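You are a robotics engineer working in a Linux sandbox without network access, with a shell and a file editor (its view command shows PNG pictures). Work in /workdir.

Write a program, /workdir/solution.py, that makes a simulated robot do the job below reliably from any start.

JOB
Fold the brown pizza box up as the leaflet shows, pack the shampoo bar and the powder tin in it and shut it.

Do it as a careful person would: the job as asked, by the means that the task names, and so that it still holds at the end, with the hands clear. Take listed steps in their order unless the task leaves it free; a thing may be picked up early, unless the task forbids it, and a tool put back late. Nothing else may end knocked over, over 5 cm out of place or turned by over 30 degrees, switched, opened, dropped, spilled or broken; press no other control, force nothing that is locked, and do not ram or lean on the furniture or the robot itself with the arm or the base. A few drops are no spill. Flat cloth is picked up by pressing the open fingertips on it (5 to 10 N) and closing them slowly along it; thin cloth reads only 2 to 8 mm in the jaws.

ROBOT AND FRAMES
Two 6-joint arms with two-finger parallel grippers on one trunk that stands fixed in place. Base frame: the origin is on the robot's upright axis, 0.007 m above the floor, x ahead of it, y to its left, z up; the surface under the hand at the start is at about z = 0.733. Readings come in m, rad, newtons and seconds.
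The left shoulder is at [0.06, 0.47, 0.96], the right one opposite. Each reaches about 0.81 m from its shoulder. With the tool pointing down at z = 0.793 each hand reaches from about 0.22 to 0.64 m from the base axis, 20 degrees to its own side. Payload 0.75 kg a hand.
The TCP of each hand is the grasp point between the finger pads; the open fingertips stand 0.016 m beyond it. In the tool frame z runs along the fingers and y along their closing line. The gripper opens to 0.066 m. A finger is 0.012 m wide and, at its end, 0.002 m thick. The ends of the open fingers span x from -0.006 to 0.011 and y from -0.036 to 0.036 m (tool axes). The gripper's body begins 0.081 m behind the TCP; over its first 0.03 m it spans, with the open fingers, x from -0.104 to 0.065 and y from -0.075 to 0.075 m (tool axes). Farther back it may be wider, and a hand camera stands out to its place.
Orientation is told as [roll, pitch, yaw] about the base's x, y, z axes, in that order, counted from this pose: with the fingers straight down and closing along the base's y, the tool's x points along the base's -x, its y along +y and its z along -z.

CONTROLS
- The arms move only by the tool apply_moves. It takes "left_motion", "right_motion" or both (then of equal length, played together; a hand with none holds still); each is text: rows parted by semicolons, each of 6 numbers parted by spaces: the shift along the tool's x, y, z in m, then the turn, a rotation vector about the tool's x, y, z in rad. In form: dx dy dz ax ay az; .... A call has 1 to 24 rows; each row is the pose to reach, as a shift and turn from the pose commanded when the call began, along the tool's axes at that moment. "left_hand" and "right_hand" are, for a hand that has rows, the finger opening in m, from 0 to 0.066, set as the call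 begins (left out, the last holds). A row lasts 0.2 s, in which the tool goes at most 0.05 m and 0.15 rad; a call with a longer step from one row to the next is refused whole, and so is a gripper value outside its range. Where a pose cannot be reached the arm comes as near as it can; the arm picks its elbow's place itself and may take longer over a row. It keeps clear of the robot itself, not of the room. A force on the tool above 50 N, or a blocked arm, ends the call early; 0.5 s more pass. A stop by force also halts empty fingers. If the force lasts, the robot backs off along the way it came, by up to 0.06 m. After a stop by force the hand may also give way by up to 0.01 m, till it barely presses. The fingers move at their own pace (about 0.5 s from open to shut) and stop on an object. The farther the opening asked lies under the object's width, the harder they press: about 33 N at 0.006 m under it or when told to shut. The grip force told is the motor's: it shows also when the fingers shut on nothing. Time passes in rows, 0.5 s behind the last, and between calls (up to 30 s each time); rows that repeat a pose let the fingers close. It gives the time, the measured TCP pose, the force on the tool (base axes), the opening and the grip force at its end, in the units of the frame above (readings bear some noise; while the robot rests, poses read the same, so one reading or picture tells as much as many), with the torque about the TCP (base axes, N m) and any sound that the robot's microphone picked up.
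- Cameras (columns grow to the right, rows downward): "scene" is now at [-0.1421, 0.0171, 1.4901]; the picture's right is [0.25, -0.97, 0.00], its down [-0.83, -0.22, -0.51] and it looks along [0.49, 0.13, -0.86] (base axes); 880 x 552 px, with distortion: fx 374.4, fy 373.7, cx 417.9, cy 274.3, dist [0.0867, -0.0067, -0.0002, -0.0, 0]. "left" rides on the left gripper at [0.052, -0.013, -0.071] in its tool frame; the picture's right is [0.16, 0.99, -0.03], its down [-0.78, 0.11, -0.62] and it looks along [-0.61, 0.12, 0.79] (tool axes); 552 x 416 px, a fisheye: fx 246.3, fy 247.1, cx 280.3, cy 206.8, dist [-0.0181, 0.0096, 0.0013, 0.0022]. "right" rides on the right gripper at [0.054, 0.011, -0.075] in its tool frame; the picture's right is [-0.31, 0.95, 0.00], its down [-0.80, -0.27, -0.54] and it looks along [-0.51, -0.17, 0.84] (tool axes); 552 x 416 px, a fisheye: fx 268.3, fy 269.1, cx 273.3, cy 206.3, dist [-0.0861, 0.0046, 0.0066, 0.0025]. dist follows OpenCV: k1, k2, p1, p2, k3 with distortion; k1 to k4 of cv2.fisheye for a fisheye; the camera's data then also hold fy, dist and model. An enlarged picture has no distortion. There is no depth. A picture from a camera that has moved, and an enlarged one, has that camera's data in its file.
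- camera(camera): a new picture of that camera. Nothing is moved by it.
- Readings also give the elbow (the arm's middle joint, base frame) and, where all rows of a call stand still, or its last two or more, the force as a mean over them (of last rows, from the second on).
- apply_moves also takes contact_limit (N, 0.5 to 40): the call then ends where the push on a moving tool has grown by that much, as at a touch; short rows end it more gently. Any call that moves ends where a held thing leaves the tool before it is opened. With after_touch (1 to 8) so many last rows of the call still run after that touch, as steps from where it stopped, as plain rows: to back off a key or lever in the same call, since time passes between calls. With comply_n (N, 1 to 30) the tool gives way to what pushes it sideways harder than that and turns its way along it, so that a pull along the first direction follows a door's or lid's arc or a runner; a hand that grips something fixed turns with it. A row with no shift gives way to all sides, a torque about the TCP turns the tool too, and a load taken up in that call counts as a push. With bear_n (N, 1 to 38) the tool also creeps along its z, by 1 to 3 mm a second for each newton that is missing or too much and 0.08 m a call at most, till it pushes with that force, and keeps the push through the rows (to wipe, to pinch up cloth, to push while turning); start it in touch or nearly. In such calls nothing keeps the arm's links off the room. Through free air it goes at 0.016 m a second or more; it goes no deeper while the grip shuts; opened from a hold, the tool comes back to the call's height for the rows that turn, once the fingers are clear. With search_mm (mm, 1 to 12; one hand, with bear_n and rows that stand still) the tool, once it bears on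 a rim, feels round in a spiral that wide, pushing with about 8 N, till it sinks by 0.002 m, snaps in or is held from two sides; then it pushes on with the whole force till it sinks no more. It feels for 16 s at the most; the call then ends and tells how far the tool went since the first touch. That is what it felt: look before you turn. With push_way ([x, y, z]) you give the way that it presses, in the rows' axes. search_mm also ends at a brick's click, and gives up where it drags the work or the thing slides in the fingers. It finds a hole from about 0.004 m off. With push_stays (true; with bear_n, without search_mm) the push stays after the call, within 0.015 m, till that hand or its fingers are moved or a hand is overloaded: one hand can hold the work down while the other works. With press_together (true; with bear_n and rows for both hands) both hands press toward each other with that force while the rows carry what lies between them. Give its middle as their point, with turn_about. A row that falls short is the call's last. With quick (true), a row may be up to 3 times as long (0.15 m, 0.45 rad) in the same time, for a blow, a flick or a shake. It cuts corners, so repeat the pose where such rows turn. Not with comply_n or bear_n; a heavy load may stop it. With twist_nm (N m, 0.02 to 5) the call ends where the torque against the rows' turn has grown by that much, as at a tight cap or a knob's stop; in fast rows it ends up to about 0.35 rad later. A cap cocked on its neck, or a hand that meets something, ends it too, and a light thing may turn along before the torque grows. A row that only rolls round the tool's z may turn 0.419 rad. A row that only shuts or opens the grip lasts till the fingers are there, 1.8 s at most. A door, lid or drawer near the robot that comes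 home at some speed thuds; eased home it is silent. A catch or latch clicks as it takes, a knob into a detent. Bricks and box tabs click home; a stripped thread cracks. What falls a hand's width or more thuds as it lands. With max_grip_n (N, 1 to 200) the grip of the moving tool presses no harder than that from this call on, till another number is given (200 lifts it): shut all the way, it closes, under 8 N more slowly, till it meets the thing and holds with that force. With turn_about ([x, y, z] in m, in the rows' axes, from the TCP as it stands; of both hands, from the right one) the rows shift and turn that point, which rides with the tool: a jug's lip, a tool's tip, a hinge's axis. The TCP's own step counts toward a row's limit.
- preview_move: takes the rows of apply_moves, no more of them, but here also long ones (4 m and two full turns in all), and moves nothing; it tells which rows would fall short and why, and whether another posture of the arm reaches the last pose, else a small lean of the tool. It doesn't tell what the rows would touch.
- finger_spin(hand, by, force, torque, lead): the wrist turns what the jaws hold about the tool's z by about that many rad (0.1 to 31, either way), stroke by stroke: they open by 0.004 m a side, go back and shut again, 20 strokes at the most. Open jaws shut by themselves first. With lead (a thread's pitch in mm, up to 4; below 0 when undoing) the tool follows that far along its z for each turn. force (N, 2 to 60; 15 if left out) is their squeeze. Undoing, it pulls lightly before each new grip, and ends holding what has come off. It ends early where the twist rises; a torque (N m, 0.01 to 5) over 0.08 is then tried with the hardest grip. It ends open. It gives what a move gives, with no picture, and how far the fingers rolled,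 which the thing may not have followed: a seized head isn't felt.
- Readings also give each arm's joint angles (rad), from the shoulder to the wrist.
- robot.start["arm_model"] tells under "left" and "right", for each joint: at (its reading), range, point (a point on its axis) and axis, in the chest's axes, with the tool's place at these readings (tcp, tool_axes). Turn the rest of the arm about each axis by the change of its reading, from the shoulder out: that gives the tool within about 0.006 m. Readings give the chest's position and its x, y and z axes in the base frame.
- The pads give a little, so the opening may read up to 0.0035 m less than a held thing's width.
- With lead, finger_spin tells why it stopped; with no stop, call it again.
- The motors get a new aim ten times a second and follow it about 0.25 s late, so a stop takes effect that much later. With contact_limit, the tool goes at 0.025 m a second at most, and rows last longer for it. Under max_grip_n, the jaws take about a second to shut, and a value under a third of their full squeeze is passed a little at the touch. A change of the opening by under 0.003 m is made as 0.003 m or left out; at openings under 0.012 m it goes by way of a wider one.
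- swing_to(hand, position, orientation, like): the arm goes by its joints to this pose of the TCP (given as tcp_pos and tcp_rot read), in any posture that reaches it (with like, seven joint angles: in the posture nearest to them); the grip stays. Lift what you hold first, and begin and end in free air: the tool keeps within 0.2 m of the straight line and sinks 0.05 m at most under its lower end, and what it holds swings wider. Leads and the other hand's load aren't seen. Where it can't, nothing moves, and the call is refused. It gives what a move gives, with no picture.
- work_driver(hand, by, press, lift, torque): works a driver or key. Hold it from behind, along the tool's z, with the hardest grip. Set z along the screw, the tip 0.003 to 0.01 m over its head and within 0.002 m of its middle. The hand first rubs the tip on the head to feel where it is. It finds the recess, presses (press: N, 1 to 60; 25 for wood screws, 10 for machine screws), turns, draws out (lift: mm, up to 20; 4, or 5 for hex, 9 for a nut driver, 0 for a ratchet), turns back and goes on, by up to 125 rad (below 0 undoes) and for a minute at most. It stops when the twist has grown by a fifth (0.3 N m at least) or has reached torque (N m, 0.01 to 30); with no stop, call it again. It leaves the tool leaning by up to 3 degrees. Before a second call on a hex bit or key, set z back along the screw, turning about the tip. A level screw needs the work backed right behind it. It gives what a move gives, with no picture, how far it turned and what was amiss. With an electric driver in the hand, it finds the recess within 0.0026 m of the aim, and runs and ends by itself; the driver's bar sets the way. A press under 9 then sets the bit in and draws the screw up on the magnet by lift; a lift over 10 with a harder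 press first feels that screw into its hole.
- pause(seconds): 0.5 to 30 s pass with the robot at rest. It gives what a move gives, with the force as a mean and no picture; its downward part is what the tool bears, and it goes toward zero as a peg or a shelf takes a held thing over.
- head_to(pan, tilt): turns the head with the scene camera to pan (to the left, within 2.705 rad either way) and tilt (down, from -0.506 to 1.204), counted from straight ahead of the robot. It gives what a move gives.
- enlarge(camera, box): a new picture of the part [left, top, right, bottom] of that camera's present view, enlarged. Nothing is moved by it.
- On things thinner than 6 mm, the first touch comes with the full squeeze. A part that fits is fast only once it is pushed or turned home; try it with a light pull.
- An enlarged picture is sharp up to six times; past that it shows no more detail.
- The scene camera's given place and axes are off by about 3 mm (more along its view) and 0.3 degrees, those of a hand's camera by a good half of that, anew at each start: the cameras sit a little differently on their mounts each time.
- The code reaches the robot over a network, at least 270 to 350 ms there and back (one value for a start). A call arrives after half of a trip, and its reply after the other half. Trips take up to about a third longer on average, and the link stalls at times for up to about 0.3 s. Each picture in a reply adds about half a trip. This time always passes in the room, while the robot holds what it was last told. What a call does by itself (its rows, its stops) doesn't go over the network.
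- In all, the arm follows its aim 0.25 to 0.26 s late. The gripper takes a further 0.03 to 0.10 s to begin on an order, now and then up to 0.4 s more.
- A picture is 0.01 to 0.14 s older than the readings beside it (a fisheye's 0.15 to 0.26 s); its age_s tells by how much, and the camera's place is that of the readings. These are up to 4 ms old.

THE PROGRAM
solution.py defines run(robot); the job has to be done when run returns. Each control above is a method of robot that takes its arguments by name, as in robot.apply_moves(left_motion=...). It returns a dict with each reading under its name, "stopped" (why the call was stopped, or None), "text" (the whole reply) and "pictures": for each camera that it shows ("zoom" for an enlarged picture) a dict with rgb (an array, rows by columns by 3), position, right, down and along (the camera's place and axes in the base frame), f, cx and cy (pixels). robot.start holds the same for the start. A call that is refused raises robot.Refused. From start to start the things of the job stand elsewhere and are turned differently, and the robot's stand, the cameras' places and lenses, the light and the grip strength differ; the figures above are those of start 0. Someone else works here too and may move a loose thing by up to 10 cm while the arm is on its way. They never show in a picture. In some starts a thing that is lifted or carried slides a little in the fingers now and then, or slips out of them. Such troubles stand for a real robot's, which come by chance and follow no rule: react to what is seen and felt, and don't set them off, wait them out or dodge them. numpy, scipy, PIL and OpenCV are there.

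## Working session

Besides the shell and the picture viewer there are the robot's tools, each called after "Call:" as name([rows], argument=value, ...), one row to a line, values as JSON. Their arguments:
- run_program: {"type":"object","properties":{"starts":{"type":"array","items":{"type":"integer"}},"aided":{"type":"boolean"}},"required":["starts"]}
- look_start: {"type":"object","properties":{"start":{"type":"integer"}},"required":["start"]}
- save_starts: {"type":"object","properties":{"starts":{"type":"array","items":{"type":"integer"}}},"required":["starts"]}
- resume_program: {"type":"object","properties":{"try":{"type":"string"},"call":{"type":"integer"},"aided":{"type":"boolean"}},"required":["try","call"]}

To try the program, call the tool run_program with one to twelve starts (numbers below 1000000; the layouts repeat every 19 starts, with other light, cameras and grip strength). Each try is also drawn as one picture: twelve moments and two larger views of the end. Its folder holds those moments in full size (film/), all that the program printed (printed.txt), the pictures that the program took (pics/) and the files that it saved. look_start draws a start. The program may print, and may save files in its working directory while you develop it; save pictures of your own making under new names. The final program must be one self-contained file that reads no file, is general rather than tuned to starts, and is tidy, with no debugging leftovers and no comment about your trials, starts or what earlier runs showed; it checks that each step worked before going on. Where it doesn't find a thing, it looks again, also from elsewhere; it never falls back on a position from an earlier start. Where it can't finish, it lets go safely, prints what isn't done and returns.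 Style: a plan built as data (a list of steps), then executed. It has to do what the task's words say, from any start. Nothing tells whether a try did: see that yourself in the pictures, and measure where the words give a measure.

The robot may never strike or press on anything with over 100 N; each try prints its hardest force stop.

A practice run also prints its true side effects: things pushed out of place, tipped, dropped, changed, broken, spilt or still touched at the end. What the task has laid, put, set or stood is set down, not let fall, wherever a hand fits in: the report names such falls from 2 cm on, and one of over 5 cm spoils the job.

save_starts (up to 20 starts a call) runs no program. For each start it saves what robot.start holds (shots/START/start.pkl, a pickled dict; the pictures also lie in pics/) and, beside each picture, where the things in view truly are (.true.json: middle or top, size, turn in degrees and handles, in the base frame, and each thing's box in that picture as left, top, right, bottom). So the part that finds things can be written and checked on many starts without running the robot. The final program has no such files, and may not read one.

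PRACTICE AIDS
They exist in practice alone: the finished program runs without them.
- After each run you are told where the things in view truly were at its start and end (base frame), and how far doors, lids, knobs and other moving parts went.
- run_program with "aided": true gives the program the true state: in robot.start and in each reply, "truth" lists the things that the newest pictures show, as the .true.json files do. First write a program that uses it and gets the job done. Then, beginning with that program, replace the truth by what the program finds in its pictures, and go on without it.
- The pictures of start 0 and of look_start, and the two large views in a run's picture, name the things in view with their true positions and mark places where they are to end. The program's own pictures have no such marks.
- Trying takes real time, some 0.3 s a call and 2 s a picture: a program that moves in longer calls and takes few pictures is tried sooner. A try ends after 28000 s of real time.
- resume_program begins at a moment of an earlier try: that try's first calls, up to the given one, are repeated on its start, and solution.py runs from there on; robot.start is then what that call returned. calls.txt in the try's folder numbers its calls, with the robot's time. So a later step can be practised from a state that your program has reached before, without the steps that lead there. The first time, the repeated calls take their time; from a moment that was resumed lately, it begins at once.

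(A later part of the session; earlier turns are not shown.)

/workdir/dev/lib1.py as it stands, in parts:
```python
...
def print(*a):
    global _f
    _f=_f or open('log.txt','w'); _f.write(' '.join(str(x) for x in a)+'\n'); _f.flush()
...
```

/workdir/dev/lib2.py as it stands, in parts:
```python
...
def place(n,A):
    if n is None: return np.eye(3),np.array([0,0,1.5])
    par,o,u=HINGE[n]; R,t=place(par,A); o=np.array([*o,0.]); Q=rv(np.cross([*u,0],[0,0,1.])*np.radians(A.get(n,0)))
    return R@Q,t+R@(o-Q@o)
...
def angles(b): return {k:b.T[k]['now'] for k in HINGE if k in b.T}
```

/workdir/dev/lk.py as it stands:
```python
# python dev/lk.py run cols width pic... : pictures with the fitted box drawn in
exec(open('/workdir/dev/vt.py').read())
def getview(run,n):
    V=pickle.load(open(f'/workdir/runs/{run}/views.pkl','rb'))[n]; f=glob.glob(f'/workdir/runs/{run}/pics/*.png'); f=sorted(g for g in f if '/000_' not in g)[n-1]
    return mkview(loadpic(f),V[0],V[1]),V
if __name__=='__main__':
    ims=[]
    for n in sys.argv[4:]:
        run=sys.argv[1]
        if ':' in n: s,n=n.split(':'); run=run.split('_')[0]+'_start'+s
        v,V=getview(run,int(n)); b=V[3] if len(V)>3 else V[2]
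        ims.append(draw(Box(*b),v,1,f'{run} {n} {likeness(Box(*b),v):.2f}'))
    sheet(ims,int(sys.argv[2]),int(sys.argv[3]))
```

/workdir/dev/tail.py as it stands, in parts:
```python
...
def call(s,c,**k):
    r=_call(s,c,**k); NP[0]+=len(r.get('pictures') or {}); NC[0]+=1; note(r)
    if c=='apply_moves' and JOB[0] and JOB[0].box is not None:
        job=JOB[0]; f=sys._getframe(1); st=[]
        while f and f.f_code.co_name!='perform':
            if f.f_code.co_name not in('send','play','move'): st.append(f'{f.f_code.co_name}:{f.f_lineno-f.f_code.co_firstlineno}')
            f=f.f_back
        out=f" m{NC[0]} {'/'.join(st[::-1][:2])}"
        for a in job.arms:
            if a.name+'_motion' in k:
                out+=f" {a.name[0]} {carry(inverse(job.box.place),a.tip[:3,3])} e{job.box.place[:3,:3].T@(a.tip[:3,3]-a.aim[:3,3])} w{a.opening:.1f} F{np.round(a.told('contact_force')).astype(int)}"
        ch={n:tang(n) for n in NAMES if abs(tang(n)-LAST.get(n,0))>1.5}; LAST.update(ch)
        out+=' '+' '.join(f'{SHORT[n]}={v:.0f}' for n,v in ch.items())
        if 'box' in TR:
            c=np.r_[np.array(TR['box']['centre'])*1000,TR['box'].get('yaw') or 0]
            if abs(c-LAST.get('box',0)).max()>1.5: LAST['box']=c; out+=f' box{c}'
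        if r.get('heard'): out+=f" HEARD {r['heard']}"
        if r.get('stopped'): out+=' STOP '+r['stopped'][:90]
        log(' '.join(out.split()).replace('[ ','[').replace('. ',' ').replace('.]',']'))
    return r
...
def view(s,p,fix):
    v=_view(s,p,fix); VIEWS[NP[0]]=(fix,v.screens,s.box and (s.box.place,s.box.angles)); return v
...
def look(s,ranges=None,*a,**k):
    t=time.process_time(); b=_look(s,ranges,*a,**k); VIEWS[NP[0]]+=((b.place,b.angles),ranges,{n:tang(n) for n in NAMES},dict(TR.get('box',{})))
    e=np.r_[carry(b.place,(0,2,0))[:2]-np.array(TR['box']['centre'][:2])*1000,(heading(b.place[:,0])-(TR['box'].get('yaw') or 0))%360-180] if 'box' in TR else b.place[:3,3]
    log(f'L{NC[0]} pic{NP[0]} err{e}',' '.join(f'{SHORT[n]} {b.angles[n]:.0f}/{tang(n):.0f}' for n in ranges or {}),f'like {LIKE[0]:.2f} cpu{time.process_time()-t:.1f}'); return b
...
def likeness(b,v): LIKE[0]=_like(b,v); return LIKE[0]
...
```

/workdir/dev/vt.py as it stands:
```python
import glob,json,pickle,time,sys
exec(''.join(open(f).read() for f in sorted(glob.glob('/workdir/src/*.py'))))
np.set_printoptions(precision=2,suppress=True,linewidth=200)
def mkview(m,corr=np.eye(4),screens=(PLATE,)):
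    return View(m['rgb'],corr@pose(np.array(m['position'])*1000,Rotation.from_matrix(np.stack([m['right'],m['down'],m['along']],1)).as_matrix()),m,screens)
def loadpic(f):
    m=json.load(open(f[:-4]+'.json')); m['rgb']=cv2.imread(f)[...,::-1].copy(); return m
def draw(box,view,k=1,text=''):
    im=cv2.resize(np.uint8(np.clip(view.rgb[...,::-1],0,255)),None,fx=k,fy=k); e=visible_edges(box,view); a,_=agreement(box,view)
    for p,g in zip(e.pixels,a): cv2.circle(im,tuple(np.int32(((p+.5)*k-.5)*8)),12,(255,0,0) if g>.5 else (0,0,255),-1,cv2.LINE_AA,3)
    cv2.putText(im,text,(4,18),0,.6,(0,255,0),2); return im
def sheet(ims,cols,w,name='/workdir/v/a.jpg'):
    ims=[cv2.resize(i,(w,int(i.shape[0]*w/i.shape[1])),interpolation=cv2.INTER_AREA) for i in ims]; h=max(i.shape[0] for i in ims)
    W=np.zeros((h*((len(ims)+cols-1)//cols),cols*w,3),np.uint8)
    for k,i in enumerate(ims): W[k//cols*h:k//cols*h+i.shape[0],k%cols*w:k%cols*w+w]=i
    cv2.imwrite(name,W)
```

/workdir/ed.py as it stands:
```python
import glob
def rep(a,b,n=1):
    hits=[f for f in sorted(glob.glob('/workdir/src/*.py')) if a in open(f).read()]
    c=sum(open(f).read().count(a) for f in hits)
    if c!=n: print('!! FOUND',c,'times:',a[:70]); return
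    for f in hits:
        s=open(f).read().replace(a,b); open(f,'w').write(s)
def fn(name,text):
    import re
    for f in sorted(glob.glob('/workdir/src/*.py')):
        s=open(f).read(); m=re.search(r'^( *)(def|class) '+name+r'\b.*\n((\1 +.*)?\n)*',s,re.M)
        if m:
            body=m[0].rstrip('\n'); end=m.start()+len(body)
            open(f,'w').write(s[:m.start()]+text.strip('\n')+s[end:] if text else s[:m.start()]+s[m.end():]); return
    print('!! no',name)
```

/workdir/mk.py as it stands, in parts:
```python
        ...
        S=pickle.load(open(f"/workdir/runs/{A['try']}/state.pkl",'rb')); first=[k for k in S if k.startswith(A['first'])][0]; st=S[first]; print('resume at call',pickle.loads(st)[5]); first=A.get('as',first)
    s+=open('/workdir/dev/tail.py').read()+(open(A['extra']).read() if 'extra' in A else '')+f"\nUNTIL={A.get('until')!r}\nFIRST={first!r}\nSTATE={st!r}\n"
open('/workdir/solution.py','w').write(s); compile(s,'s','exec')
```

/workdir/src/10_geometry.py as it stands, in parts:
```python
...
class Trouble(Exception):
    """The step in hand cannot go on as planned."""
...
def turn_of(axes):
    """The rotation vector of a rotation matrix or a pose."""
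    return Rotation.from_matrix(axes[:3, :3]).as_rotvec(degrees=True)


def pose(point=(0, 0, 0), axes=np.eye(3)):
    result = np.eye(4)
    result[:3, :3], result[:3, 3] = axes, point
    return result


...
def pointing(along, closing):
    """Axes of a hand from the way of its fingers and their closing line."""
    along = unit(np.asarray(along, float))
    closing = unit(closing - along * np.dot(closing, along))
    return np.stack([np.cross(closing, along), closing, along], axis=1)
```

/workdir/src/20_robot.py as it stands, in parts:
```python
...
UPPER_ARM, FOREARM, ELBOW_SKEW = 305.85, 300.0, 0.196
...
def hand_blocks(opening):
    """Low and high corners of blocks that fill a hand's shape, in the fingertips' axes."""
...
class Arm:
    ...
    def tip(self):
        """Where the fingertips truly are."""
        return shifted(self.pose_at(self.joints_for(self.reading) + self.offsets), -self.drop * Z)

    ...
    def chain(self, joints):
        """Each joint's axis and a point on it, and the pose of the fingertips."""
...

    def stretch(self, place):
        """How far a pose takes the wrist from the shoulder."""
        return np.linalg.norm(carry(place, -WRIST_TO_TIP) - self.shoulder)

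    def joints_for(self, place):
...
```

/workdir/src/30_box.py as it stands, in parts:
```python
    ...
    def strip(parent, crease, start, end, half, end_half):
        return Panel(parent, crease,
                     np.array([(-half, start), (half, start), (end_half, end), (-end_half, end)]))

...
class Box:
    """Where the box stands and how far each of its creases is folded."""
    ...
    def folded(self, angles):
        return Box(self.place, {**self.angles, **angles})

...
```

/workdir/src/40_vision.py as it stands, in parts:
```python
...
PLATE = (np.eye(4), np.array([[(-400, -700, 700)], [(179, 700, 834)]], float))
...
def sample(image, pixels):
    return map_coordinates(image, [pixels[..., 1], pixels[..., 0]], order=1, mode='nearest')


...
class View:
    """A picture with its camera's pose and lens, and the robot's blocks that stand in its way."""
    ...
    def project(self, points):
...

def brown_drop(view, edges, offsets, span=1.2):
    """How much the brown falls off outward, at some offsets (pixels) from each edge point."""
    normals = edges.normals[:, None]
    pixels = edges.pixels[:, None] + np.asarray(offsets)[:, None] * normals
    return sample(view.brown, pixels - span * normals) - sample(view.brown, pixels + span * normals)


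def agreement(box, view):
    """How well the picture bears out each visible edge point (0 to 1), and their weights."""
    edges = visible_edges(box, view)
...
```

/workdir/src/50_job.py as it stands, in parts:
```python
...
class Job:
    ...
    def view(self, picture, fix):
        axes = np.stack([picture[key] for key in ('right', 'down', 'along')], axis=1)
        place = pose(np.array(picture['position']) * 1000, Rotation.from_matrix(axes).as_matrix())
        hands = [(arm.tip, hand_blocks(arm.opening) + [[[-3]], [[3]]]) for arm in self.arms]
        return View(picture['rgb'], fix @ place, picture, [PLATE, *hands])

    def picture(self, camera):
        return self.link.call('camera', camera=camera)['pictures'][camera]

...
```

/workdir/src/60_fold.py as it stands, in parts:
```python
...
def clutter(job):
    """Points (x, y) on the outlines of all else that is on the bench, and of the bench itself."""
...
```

View /workdir/v/a.jpg

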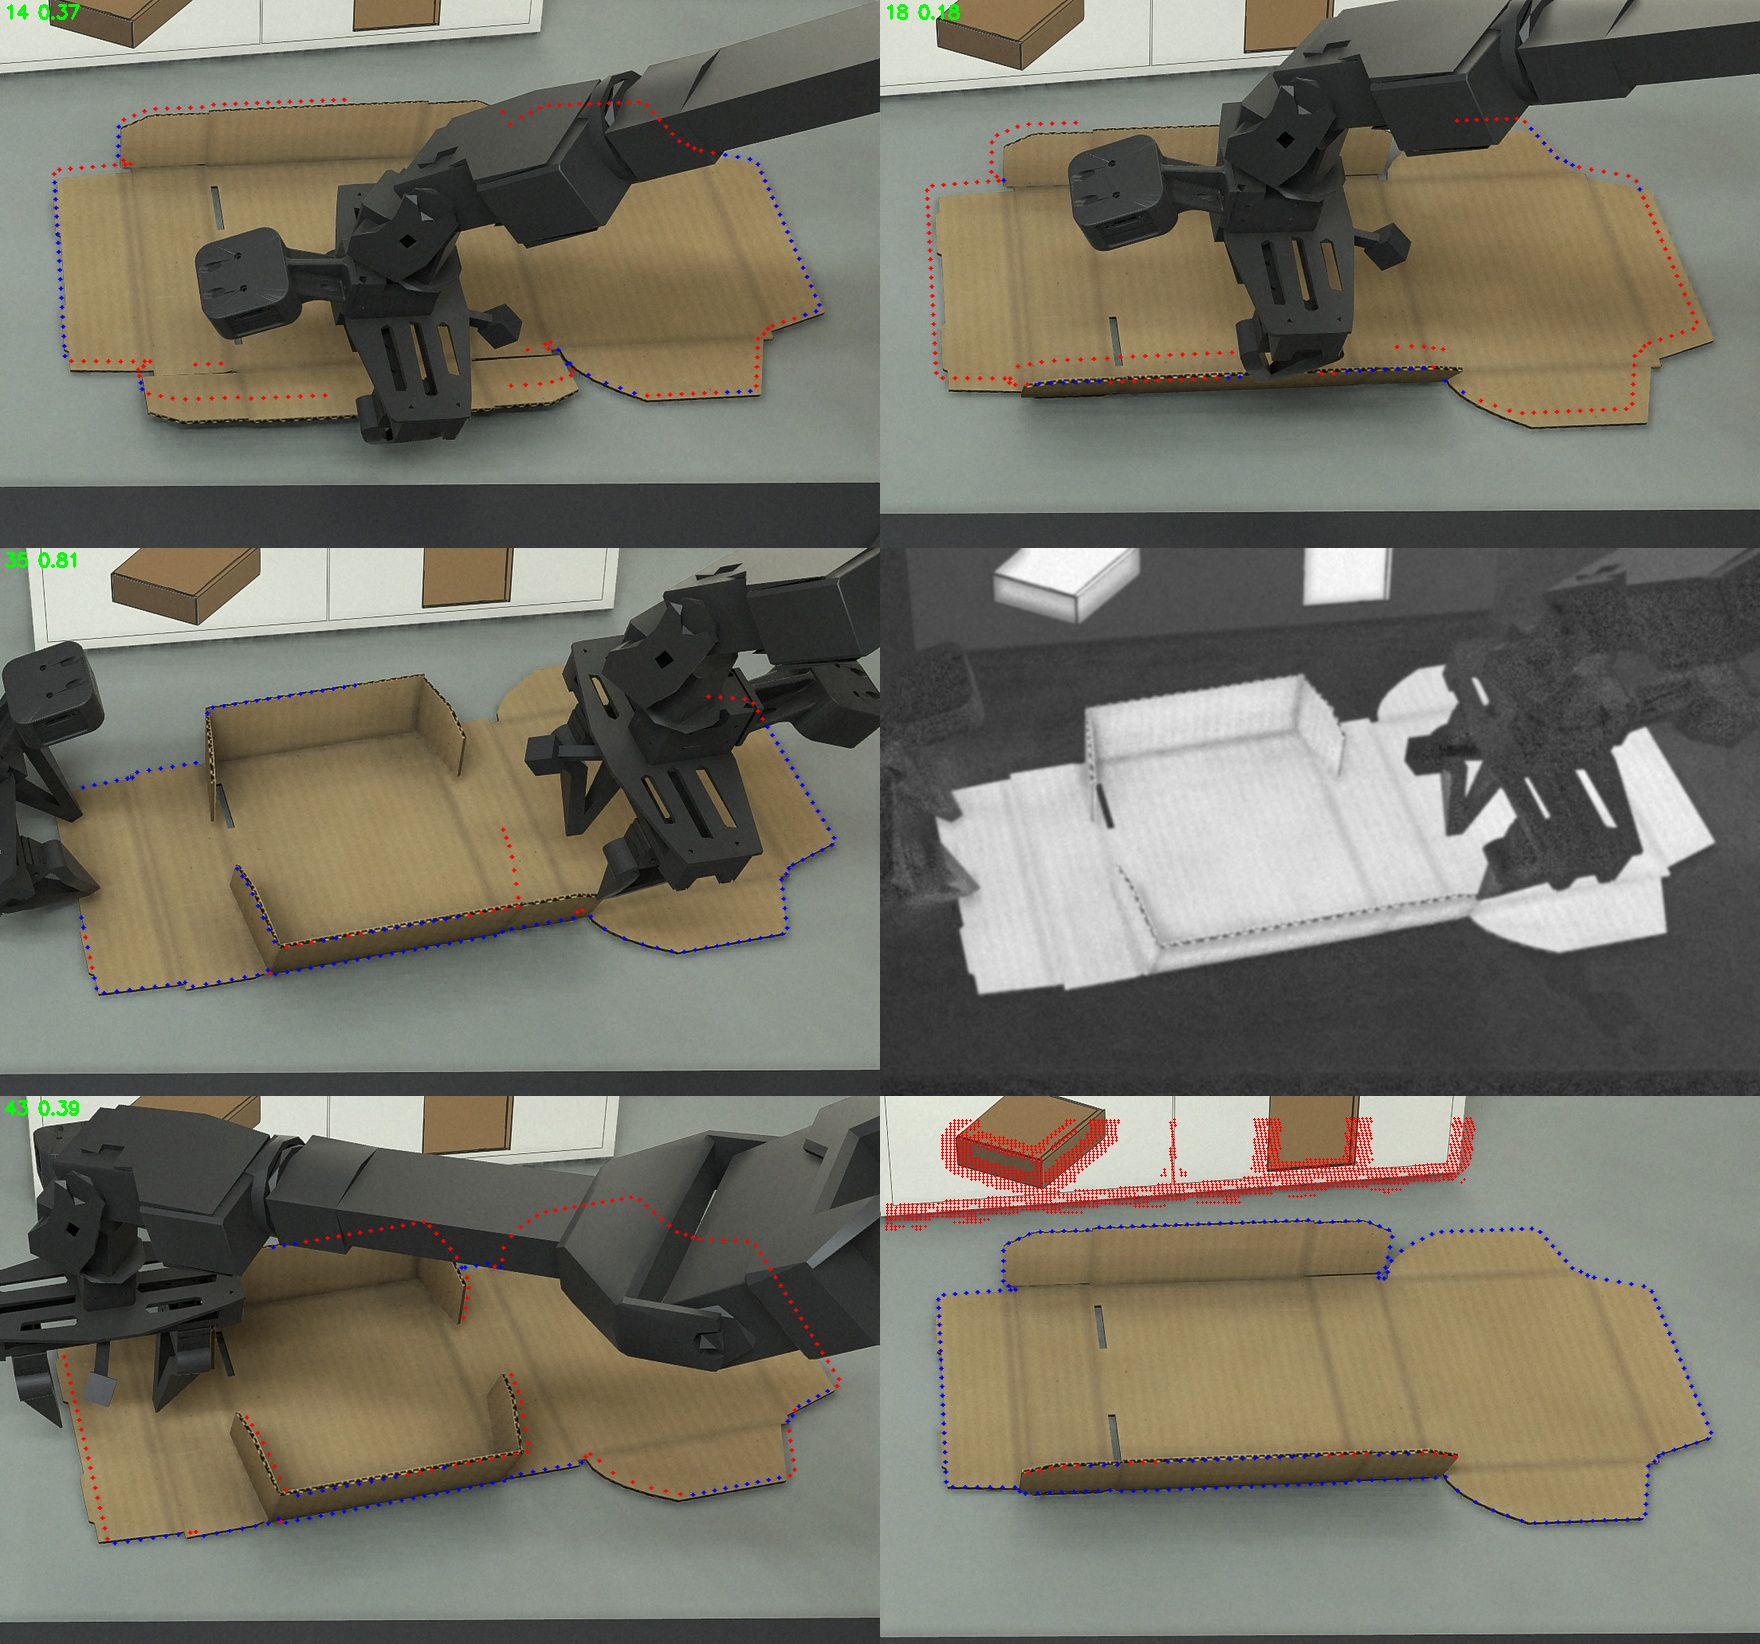

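```bash
cd /workdir && python - <<'EOF'
from ed import *
rep('''    def stretch(self''','''    def screens(self):
        """Poses and corners of blocks that cover the hand and the arm's two links."""
        lines = self.chain(self.joints_for(self.tip))[0]
        links = [(pose(start, pointing(end - start, lines[1, 0])),
                  np.array([[(-half, -half, -half)], [(half, half, FOREARM + half)]]))
                 for start, end, half in zip(lines[1:3, 1], lines[2:4, 1], (62, 40))]
        return [(self.tip, hand_blocks(self.opening) + [[[-3]], [[3]]]), *links]

    def stretch(self''')
rep('''        hands = [(arm.tip, hand_blocks(arm.opening) + [[[-3]], [[3]]]) for arm in self.arms]
        return View(picture['rgb'], fix @ place, picture, [PLATE, *hands])''','''        screens = [PLATE, *self.left.screens(), *self.right.screens()]
        return View(picture['rgb'], fix @ place, picture, screens)''')
fn('brown_drop','''
def brown_drop(view, edges, offsets, span=1.2):
    """How much the brown falls off outward, at some offsets (pixels) from each edge point."""
    normals = edges.normals[:, None]
    pixels = (edges.pixels[:, None] + np.asarray(offsets)[:, None] * normals
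              + np.multiply.outer((-3, -1, 1, 3), normals @ [[0, 1], [-1, 0]]))
    inside, outside = sample(view.brown, np.array([pixels - span * normals, pixels + span * normals]))
    return np.mean(inside - outside, axis=0)
''')
s=open('dev/tail.py').read()
s=s.replace("NP[0]+=len(r.get('pictures') or {})","NP[0]+=1").replace(""" w{a.opening:.1f}""",""" r{job.box.place[:3,:3].T@turn_of(a.tip[:3,:3]@a.aim[:3,:3].T)} w{a.opening:.1f}""")
open('dev/tail.py','w').write(s)
s=open('dev/lk.py').read()
s=s.replace("f=sorted(g for g in f if '/000_' not in g)[n-1]","f=sorted(g for g in f if '/000_' not in g)[n-1] if run<'051' else [g for g in f if f'/{n:03d}_' in g][0]")
open('dev/lk.py','w').write(s)
EOF
ls runs/050_start2/pics/*.png | head -4; python -c "
import pickle;print(list(pickle.load(open('runs/050_start2/views.pkl','rb')))[:5])"; ls runs/050_start2/pics/*.png | wc -l; head -3 runs/050_start2/calls.txt; grep -n "camera\|enlarge" runs/050_start2/calls.txt | sed -n 40,44p
```

```text
runs/050_start2/pics/197_zoom.png
runs/050_start2/pics/198_scene.png
runs/050_start2/pics/200_zoom.png
runs/050_start2/pics/201_zoom.png
[1, 2, 3, 4, 5]
46
1 1.4 s head_to
2 3.1 s apply_moves
3 5.8 s apply_moves
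154:154 319.3 s enlarge
160:160 332.3 s enlarge
161:161 332.8 s camera
163:163 337.1 s enlarge
164:164 337.7 s enlarge
```

```bash
cd /workdir && python - <<'EOF'
s=open('dev/tail.py').read()
s=s.replace("NP[0]+=1;","NP[0]+=len(r.get('pictures') or {});")
open('dev/tail.py','w').write(s)
open('dev/lk.py','w').write('''# python dev/lk.py run cols width pic... : pictures with the fitted box drawn in (suffix t: true angles, c: clutter)
exec(open('/workdir/dev/vt.py').read())
def allviews(run): return pickle.load(open(f'/workdir/runs/{run}/views.pkl','rb'))
def getview(run,n):
    A=allviews(run); V=A[n]; f=sorted(glob.glob(f'/workdir/runs/{run}/pics/*.png'),key=lambda g:int(g.split('/')[-1].split('_')[0]))[n-1-max(A)]
    return mkview(loadpic(f),V[0],V[1]),V
if __name__=='__main__':
    ims=[]
    for n in sys.argv[4:]:
        run=sys.argv[1]
        if ':' in n: s,n=n.split(':'); run=run.split('_')[0]+'_start'+s
        v,V=getview(run,int(n.strip('tc'))); b=Box(*(V[3] if len(V)>3 else V[2]))
        if 't' in n: b=b.folded(V[5])
        ims.append(draw(b,v,1,f'{run} {n} {likeness(b,v):.2f}'))
        if 'c' in n:
            class J: box=b; close_up=lambda s,*a,**k:v
            c=clutter(J())
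            for u in v.project(np.c_[c,np.full(len(c),b.place[2,3])]): cv2.circle(ims[-1],tuple(np.int32(u)),1,(0,0,255),-1)
    sheet(ims,int(sys.argv[2]),int(sys.argv[3]))
''')
open('dev/rl.py','w').write('''# python dev/rl.py run... : redo the looks with ranges; print those that are off
exec(open('/workdir/dev/lk.py').read().split("if __name__")[0])
def redo(a):
    run,n=a; v,V=getview(run,n)
    class J(Job):
        def __init__(s): s.box=Box(*V[2]); s.calibrated=True
        def box_view(s): return v
        def seek(s,*a): raise Trouble()
    try: b=J().look(V[4])
    except Trouble: return f'{run} {n} lost'
    bad=[f'{k} {b.angles[k]:.0f}/{V[5][k]:.0f}' for k in V[4] if abs(b.angles[k]-V[5][k])>TOL]
    if bad or likeness(b,v)<.8: return f"{run} {n} {' '.join(bad)} ~{likeness(b,v):.2f}"
TOL=float(sys.argv[1])
from multiprocessing import Pool
jobs=[(r.split('/')[-1],n) for r in sys.argv[2:] for n,V in allviews(r.split('/')[-1]).items() if len(V)>4 and V[4]]
out=[o for o in Pool(8).map(redo,jobs) if o]; print(len(jobs),'looks;','; '.join(out).replace('_start','_'))
''')
EOF
nproc; export OMP_NUM_THREADS=1; python dev/rl.py 3 runs/050_start2 runs/048_start2; python dev/lk.py 050_start2 2 700 18t 22c
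```

```text
2
38 looks; 050_2 15 near side 90/83 ~0.76; 050_2 16 near side 60/70 ~0.90; 050_2 18 near side 60/78 ~0.91; 050_2 28 far front ear 85/80 ~0.86; 050_2 43  ~0.72; 050_2 45  ~0.71; 048_2 40 far side 81/87 ~0.98; 048_2 52  ~0.77; 048_2 55  ~0.78; 048_2 59  ~0.77
```

View /workdir/v/a.jpg

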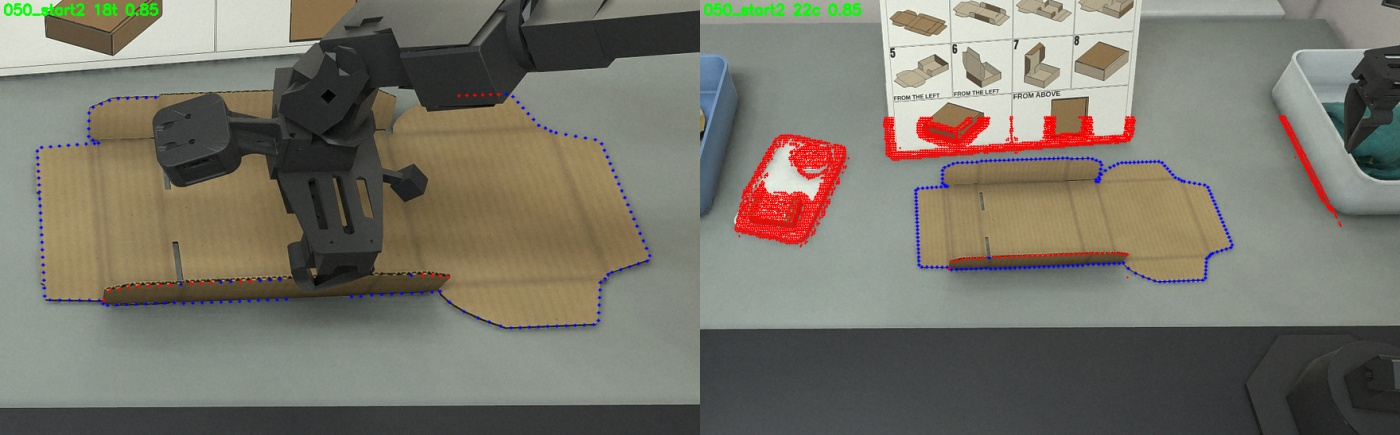

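```bash
cd /workdir && ls && ls src dev && wc -l src/*.py && cat src/10_geometry.py src/20_robot.py
```

```text
dev
dry.sh
ed.py
geo.py
lg.sh
mk.py
mk.sh
mont.py
pics
rect.py
runs
shots
show.sh
solution.py
src
start0
tab.py
v
dev:
cal0.py
cal1.py
cal2.py
dry.py
dry2.py
e1.py
e10.py
e11.py
e12.py
e13.py
e14.py
e15.py
e16.py
e17.py
e18.py
e19.py
e2.py
e20.py
e21.py
e22.py
e23.py
e24.py
e25.py
e26.py
e27.py
e28.py
e29.py
e3.py
e30.py
e31.py
e4.py
e5.py
e6.py
e7.py
e8.py
e9.py
id.py
id2.py
id3.py
lay.py
lib0.py
lib1.py
lib2.py
lk.py
rl.py
t1.py
t2.py
tail.py
vt.py
x1.py

src:
10_geometry.py
20_robot.py
30_box.py
40_vision.py
50_job.py
60_fold.py
90_plan.py
  121 src/10_geometry.py
  236 src/20_robot.py
  118 src/30_box.py
  192 src/40_vision.py
  193 src/50_job.py
  487 src/60_fold.py
   92 src/90_plan.py
 1439 total
"""Folds the pizza box, packs the shampoo bar and the powder tin in it and shuts it.

Lengths are in mm, forces in N and angles in degrees; only the arms' joint angles are in rad.
A pose is a 4 x 4 matrix. The job is the list PLAN at the end, which run() works through.
"""
import copy
import itertools
import re
from collections import namedtuple

import cv2
import numpy as np
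from scipy.ndimage import map_coordinates
from scipy.optimize import least_squares
from scipy.spatial import cKDTree
from scipy.spatial.transform import Rotation


class Trouble(Exception):
    """The step in hand cannot go on as planned."""


# ------------------------------------------------------------------------------------ geometry

X, Y, Z = np.eye(3)


def sin(angle):
    return np.sin(np.radians(angle))


def cos(angle):
    return np.cos(np.radians(angle))


def unit(vector):
    return vector / np.maximum(np.linalg.norm(vector, axis=-1, keepdims=True), 1e-9)


def heading(vector):
    return np.degrees(np.arctan2(vector[1], vector[0]))


def turn(vector):
    """The rotation matrix of a rotation vector."""
    return cv2.Rodrigues(np.radians(np.asarray(vector, float)))[0]


def turn_of(axes):
    """The rotation vector of a rotation matrix or a pose."""
    return Rotation.from_matrix(axes[:3, :3]).as_rotvec(degrees=True)


def pose(point=(0, 0, 0), axes=np.eye(3)):
    result = np.eye(4)
    result[:3, :3], result[:3, 3] = axes, point
    return result


def inverse(place):
    return pose(-place[:3, :3].T @ place[:3, 3], place[:3, :3].T)


def carry(place, points):
    """Points given in a pose's own axes, in the axes that the pose is given in."""
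    return np.asarray(points, float) @ place[:3, :3].T + place[:3, 3]


def swung(point, vector):
    """The motion that turns things about a point."""
    return pose(point, turn(vector)) @ pose(-np.asarray(point, float))


def shifted(place, by):
    return pose(by) @ place


def with_axes(place, other):
    return pose(place[:3, 3], other[:3, :3])


def nudge(numbers):
    """The pose of three shifts and a rotation vector."""
    return pose(numbers[:3], turn(numbers[3:6]))


def difference(start, end):
    """The shift and rotation vector from one pose to another, in the axes of the first."""
    change = inverse(start) @ end
    return np.r_[change[:3, 3], turn_of(change)]


def subdivided(paths, stride, swivel, least=1):
    """Paths of equal length, cut into steps that are short enough in all of them."""
    result = [[] for _ in paths]
    for index in range(len(paths[0]) - 1):
        changes = np.array([difference(path[index], path[index + 1]) for path in paths])
        sizes = np.linalg.norm(changes.reshape(-1, 2, 3), axis=2) / (stride, swivel)
        count = max(least, int(np.ceil(sizes.max())))
        for rows, path, change in zip(result, paths, changes):
            rows += [path[index] @ nudge(change * k / count) for k in range(1, count + 1)]
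    return result


def upright(toward_x, toward_y, spin):
    """Axes of a hand whose body leans toward +x and +y; at spin 0 it closes along y."""
    return turn(-toward_y * X) @ turn(toward_x * Y) @ turn(spin * Z) @ np.diag([-1., 1, -1])


def leaning(azimuth, lean, spin=0):
    """Axes of a hand whose body leans toward an azimuth; at spin 0 its camera is underneath."""
    return turn(azimuth * Z) @ upright(lean, 0, spin + 180)


def pointing(along, closing):
    """Axes of a hand from the way of its fingers and their closing line."""
    along = unit(np.asarray(along, float))
    closing = unit(closing - along * np.dot(closing, along))
    return np.stack([np.cross(closing, along), closing, along], axis=1)


# --------------------------------------------------------------------------------------- robot

UPPER_ARM, FOREARM, ELBOW_SKEW = 305.85, 300.0, 0.196
TCP_TO_TIP = pose((3, 0, 16))
WRIST_TO_TIP = np.array([3, 0, 215.7])
JOINT_LOW = np.array([-3.05, -1.81, 0.035, -3.05, -1.83, -3.05])
JOINT_HIGH = np.array([3.05, 1.22, 3.1, 3.05, 2.19, 3.05])
JOINT_LAG = np.array([5.4, 12.5, 6.5, 2, 1.3, 6]) / 1000
JOINT_SAG = np.array([0, 9, -4, 0, 6, 0]) / 1000
JOINT_STIFFNESS = np.array([43, 265, 227, 78, 37, 10.4]) * 1000
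WIDE_OPEN, FULL_SQUEEZE = 66, 200
ROWS_PER_CALL, ROW_STRIDE, ROW_SWIVEL = 24, 46, 8.2
HAND_BODY = (((-36, -78, -128), (30, 78, -97)), ((35, -26, -104), (63, 26, -76)),
             ((-107, -22, -166), (-43, 22, -121)), ((-36, -40, -216), (30, 40, -128)))
FINGER_LEVELS = (0, 5, 10, 16, 22, 29, 36, 44, 53, 97)
NO_PUSH = np.zeros(3)

Stroke = namedtuple('Stroke', 'arm path push', defaults=[None])


def hand_blocks(opening):
    """Low and high corners of blocks that fill a hand's shape, in the fingertips' axes."""
    blocks = list(HAND_BODY)
    for start, end in zip(FINGER_LEVELS, FINGER_LEVELS[1:]):
        half, thick = (np.interp(end, (0, 53, 97), sizes) for sizes in ((5.5, 24, 28), (3, 24, 27)))
        for inner in (opening / 2, -opening / 2 - thick):
            blocks.append(((-half, inner, -end), (half, inner + thick, -start)))
    return np.array(blocks, float).swapaxes(0, 1)


class Arm:
    """One arm. Its poses are those of the point between the fingertips."""

    def __init__(self, link, name):
        self.link, self.name = link, name
        self.sense = 1 if name == 'right' else -1
        self.shoulder = np.array([60, -470 * self.sense, 960.])
        self.offsets, self.mount, self.drop = np.zeros(6), np.eye(4), 0
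        self.lead, self.push = np.zeros(6), NO_PUSH
        self.command = self.aim = self.first_reading = self.reading
        self.wanted = self.joints_for(self.aim)

    def told(self, key):
        return np.array(self.link.reply[f'{self.name}_{key}'], float)

    @property
    def reading(self):
        axes = Rotation.from_euler('xyz', self.told('tcp_rot')).as_matrix() @ upright(0, 0, 0)
        return pose(self.told('tcp_pos') * 1000, axes) @ TCP_TO_TIP

    @property
    def tip(self):
        """Where the fingertips truly are."""
        return shifted(self.pose_at(self.joints_for(self.reading) + self.offsets), -self.drop * Z)

    @property
    def miss(self):
        return self.tip[:3, 3] - self.aim[:3, 3]

    @property
    def opening(self):
        return float(self.told('gripper_width')) * 1000

    def chain(self, joints):
        """Each joint's axis and a point on it, and the pose of the fingertips."""
        angles = np.degrees(joints + (0, ELBOW_SKEW, -ELBOW_SKEW, 0, 0, 0))
        ways = (self.sense * Z, Y, Y, self.sense * Z, Y, self.sense * Z)
        axes, point, lines = np.eye(3), self.shoulder, []
        for angle, way, length in zip(angles, ways, (0, UPPER_ARM, FOREARM, 0, 0, 0)):
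            lines.append((axes @ way, point))
            axes = axes @ turn(angle * way)
            point = point + length * axes[:, 2]
        return np.array(lines), pose(point + axes @ WRIST_TO_TIP, axes)

    def pose_at(self, joints):
        return self.chain(joints)[1]

    def screens(self):
        """Poses and corners of blocks that cover the hand and the arm's two links."""
        lines = self.chain(self.joints_for(self.tip))[0]
        links = [(pose(start, pointing(end - start, lines[1, 0])),
                  np.array([[(-half, -half, -half)], [(half, half, FOREARM + half)]]))
                 for start, end, half in zip(lines[1:3, 1], lines[2:4, 1], (62, 40))]
        return [(self.tip, hand_blocks(self.opening) + [[[-3]], [[3]]]), *links]

    def stretch(self, place):
        """How far a pose takes the wrist from the shoulder."""
        return np.linalg.norm(carry(place, -WRIST_TO_TIP) - self.shoulder)

    def joints_for(self, place):
        wrist = carry(place, -WRIST_TO_TIP) - self.shoulder
        straightness = (wrist @ wrist - UPPER_ARM ** 2 - FOREARM ** 2) / (2 * UPPER_ARM * FOREARM)
        bend = np.arccos(np.clip(straightness, -1, 1))
        waist = np.arctan2(wrist[1], wrist[0])
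        upper = (np.arctan2(np.hypot(*wrist[:2]), wrist[2])
                 - np.arctan2(FOREARM * np.sin(bend), UPPER_ARM + FOREARM * np.cos(bend)))
        hand = (turn(np.degrees(waist) * Z) @ turn(np.degrees(upper + bend) * Y)).T @ place[:3, :3]
        return np.array([self.sense * waist, upper - ELBOW_SKEW, bend + ELBOW_SKEW,
                         self.sense * np.arctan2(hand[1, 2], hand[0, 2]),
                         np.arccos(np.clip(hand[2, 2], -1, 1)),
                         self.sense * np.arctan2(hand[2, 1], -hand[2, 0])])

    def leeway(self, place):
        """Least angle (rad) by which a pose stays off the joints' ends and a straight arm."""
        joints = self.joints_for(place)
        return min(*(joints - JOINT_LOW), *(JOINT_HIGH - joints),
                   joints[2] - ELBOW_SKEW - 0.1, joints[4] - 0.05)

    def roomiest(self, choices, points):
        """Of some axes, the first that leave the joints room at all the points, else the best."""
        return max(choices, key=lambda axes: min(0.25, *(self.leeway(pose(point, axes))
                                                         for point in points)))

    def orders_for(self, path, push):
        """What to command so that the soft joints follow a path and end pushing as asked."""
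        push = self.push if push is None else np.asarray(push, float)
        orders = []
        for place, force in zip(path, np.linspace(self.push, push, len(path) + 1)[1:]):
            joints = self.joints_for(shifted(place, self.drop * Z))
            lines = self.chain(joints)[0]
            joints += np.cross(lines[:, 0], place[:3, 3] - lines[:, 1]) @ force / JOINT_STIFFNESS
            self.lead = np.clip(self.lead + 4 * (joints - self.wanted), -JOINT_LAG, JOINT_LAG)
            self.wanted = joints
            orders.append(self.pose_at(joints - self.offsets - JOINT_SAG + self.lead))
        self.aim, self.push = path[-1], push
        return orders

    def row_for(self, order):
        change = difference(*(place @ inverse(TCP_TO_TIP) for place in (self.command, order)))
        return ' '.join(f'{number:.6f}' for number in (*change[:3] / 1000, *np.radians(change[3:])))

    def move(self, *path, push=None, grip=None, squeeze=FULL_SQUEEZE, **pace):
        """Goes through the poses in straight lines; with none it stays and works the grip."""
        options = {} if grip is None else {f'{self.name}_hand': min(grip, WIDE_OPEN) / 1000,
                                           'max_grip_n': squeeze}
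        self.link.play(Stroke(self, path or [self.aim], push), options=options, **pace)

    def travel(self, *path, grip=None):
        """Goes through free air, rolling the hand the way round that its wrist allows."""
        route = []
        for start, end in zip((self.aim, *path), path):
            rolls = self.joints_for(start)[5], self.joints_for(end)[5]
            tilt = unit(np.cross(start[:3, 2], end[:3, 2])) * np.degrees(
                np.arccos(np.clip(start[:3, 2] @ end[:3, 2], -1, 1)))
            way = end[:3, 3] - start[:3, 3]
            count = 1 + int(max(np.linalg.norm(way) / 35, np.linalg.norm(tilt) / 5,
                                abs(rolls[1] - rolls[0]) / 0.11))
            for share in np.arange(1, count) / count:
                joints = self.joints_for(pose(start[:3, 3] + share * way,
                                              turn(share * tilt) @ start[:3, :3]))
                joints[5] = np.interp(share, (0, 1), rolls)
                joints[1:3] += np.array([-0.5, 1]) * max(0, 0.35 - joints[2])
                route.append(self.pose_at(joints))
            route.append(end)
        self.move(*route, push=NO_PUSH, grip=grip, stride=42, swivel=7.8)

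    def settle(self):
        """Comes at the aim with every joint from a known side, to tell what is truly commanded."""
        aim = self.aim
        aside = self.pose_at(self.joints_for(aim) - 2.5 * JOINT_LAG * (1, 1, -1, 1, 1, 1))
        self.move(aside, aside, aim, aim, aim)
        self.command = self.pose_at(self.joints_for(self.reading) - JOINT_SAG + self.lead)

    def give_way(self):
        self.aim, self.push = self.tip, NO_PUSH

    def gauge(self):
        """Learns its error in height from a touch on something that lies exactly at the aim."""
        self.drop = np.clip(self.drop + self.miss[2], -4, 4)

    def hop(self, target, level, grip=None):
        """Rises to a height, crosses over and comes down to a pose in free air."""
        above = [shifted(place, (level - place[2, 3]) * Z)
                 for place in (self.aim, target) if place[2, 3] < level - 1]
        self.travel(*above, target, grip=grip)
        self.settle()

    def park(self):
        rest = pose((300, -500 * self.sense, 1020), upright(0, 0, 0))
        if not np.allclose(self.aim, rest):
            self.travel(rest)


class Link:
    """The robot's controls: both arms, moved alone or together, and the cameras."""

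    def __init__(self, robot):
        self.robot, self.reply = robot, robot.start
        self.left, self.right = Arm(self, 'left'), Arm(self, 'right')
        self.clicks = 0

    def call(self, control, **arguments):
        try:
            reply = getattr(self.robot, control)(**arguments)
        except self.robot.Refused as refusal:
            raise Trouble(f'{control} was refused: {refusal}') from refusal
        self.reply = {**self.reply, **reply}
        self.clicks += str(reply.get('heard')).count('click')
        return reply

    def play(self, *strokes, options=None, stride=30, swivel=5.7, rows=1):
        """Plays the strokes together, with at least so many rows from one pose to the next."""
        arms = [stroke.arm for stroke in strokes]
        paths = subdivided([[stroke.arm.aim, *stroke.path] for stroke in strokes],
                           stride, swivel, rows)
        for arm, path in zip(arms, paths):
            if max(map(arm.stretch, path)) > UPPER_ARM + FOREARM + 1:
                raise Trouble(f'the work is out of reach of the {arm.name} hand')
        orders = [stroke.arm.orders_for(path, stroke.push) for stroke, path in zip(strokes, paths)]
        while orders[0]:
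            orders = subdivided([[arm.command, *rest] for arm, rest in zip(arms, orders)],
                                ROW_STRIDE, ROW_SWIVEL)
            done = self.send(arms, [rest[:ROWS_PER_CALL] for rest in orders], options or {})
            orders = [rest[done:] for rest in orders]
        for arm in arms:
            if np.linalg.norm(arm.miss) > 25:
                arm.give_way()
                raise Trouble(f'the {arm.name} hand did not get where it was sent')

    def send(self, arms, orders, options):
        """One call of apply_moves. Returns how many of its rows were done."""
        motions = {f'{arm.name}_motion': '; '.join(map(arm.row_for, rows))
                   for arm, rows in zip(arms, orders)}
        stopped = self.call('apply_moves', **motions, **options)['stopped']
        for arm, rows in zip(arms, orders):
            arm.command = arm.reading if stopped else rows[-1]
        if not stopped:
            return len(orders[0])
        row = re.search(r'row (\d+)', stopped)
        if row and 'left the tool' in stopped:
            return int(row[1]) - 1
        for arm in arms:
            arm.give_way()
        raise Trouble(stopped)
```

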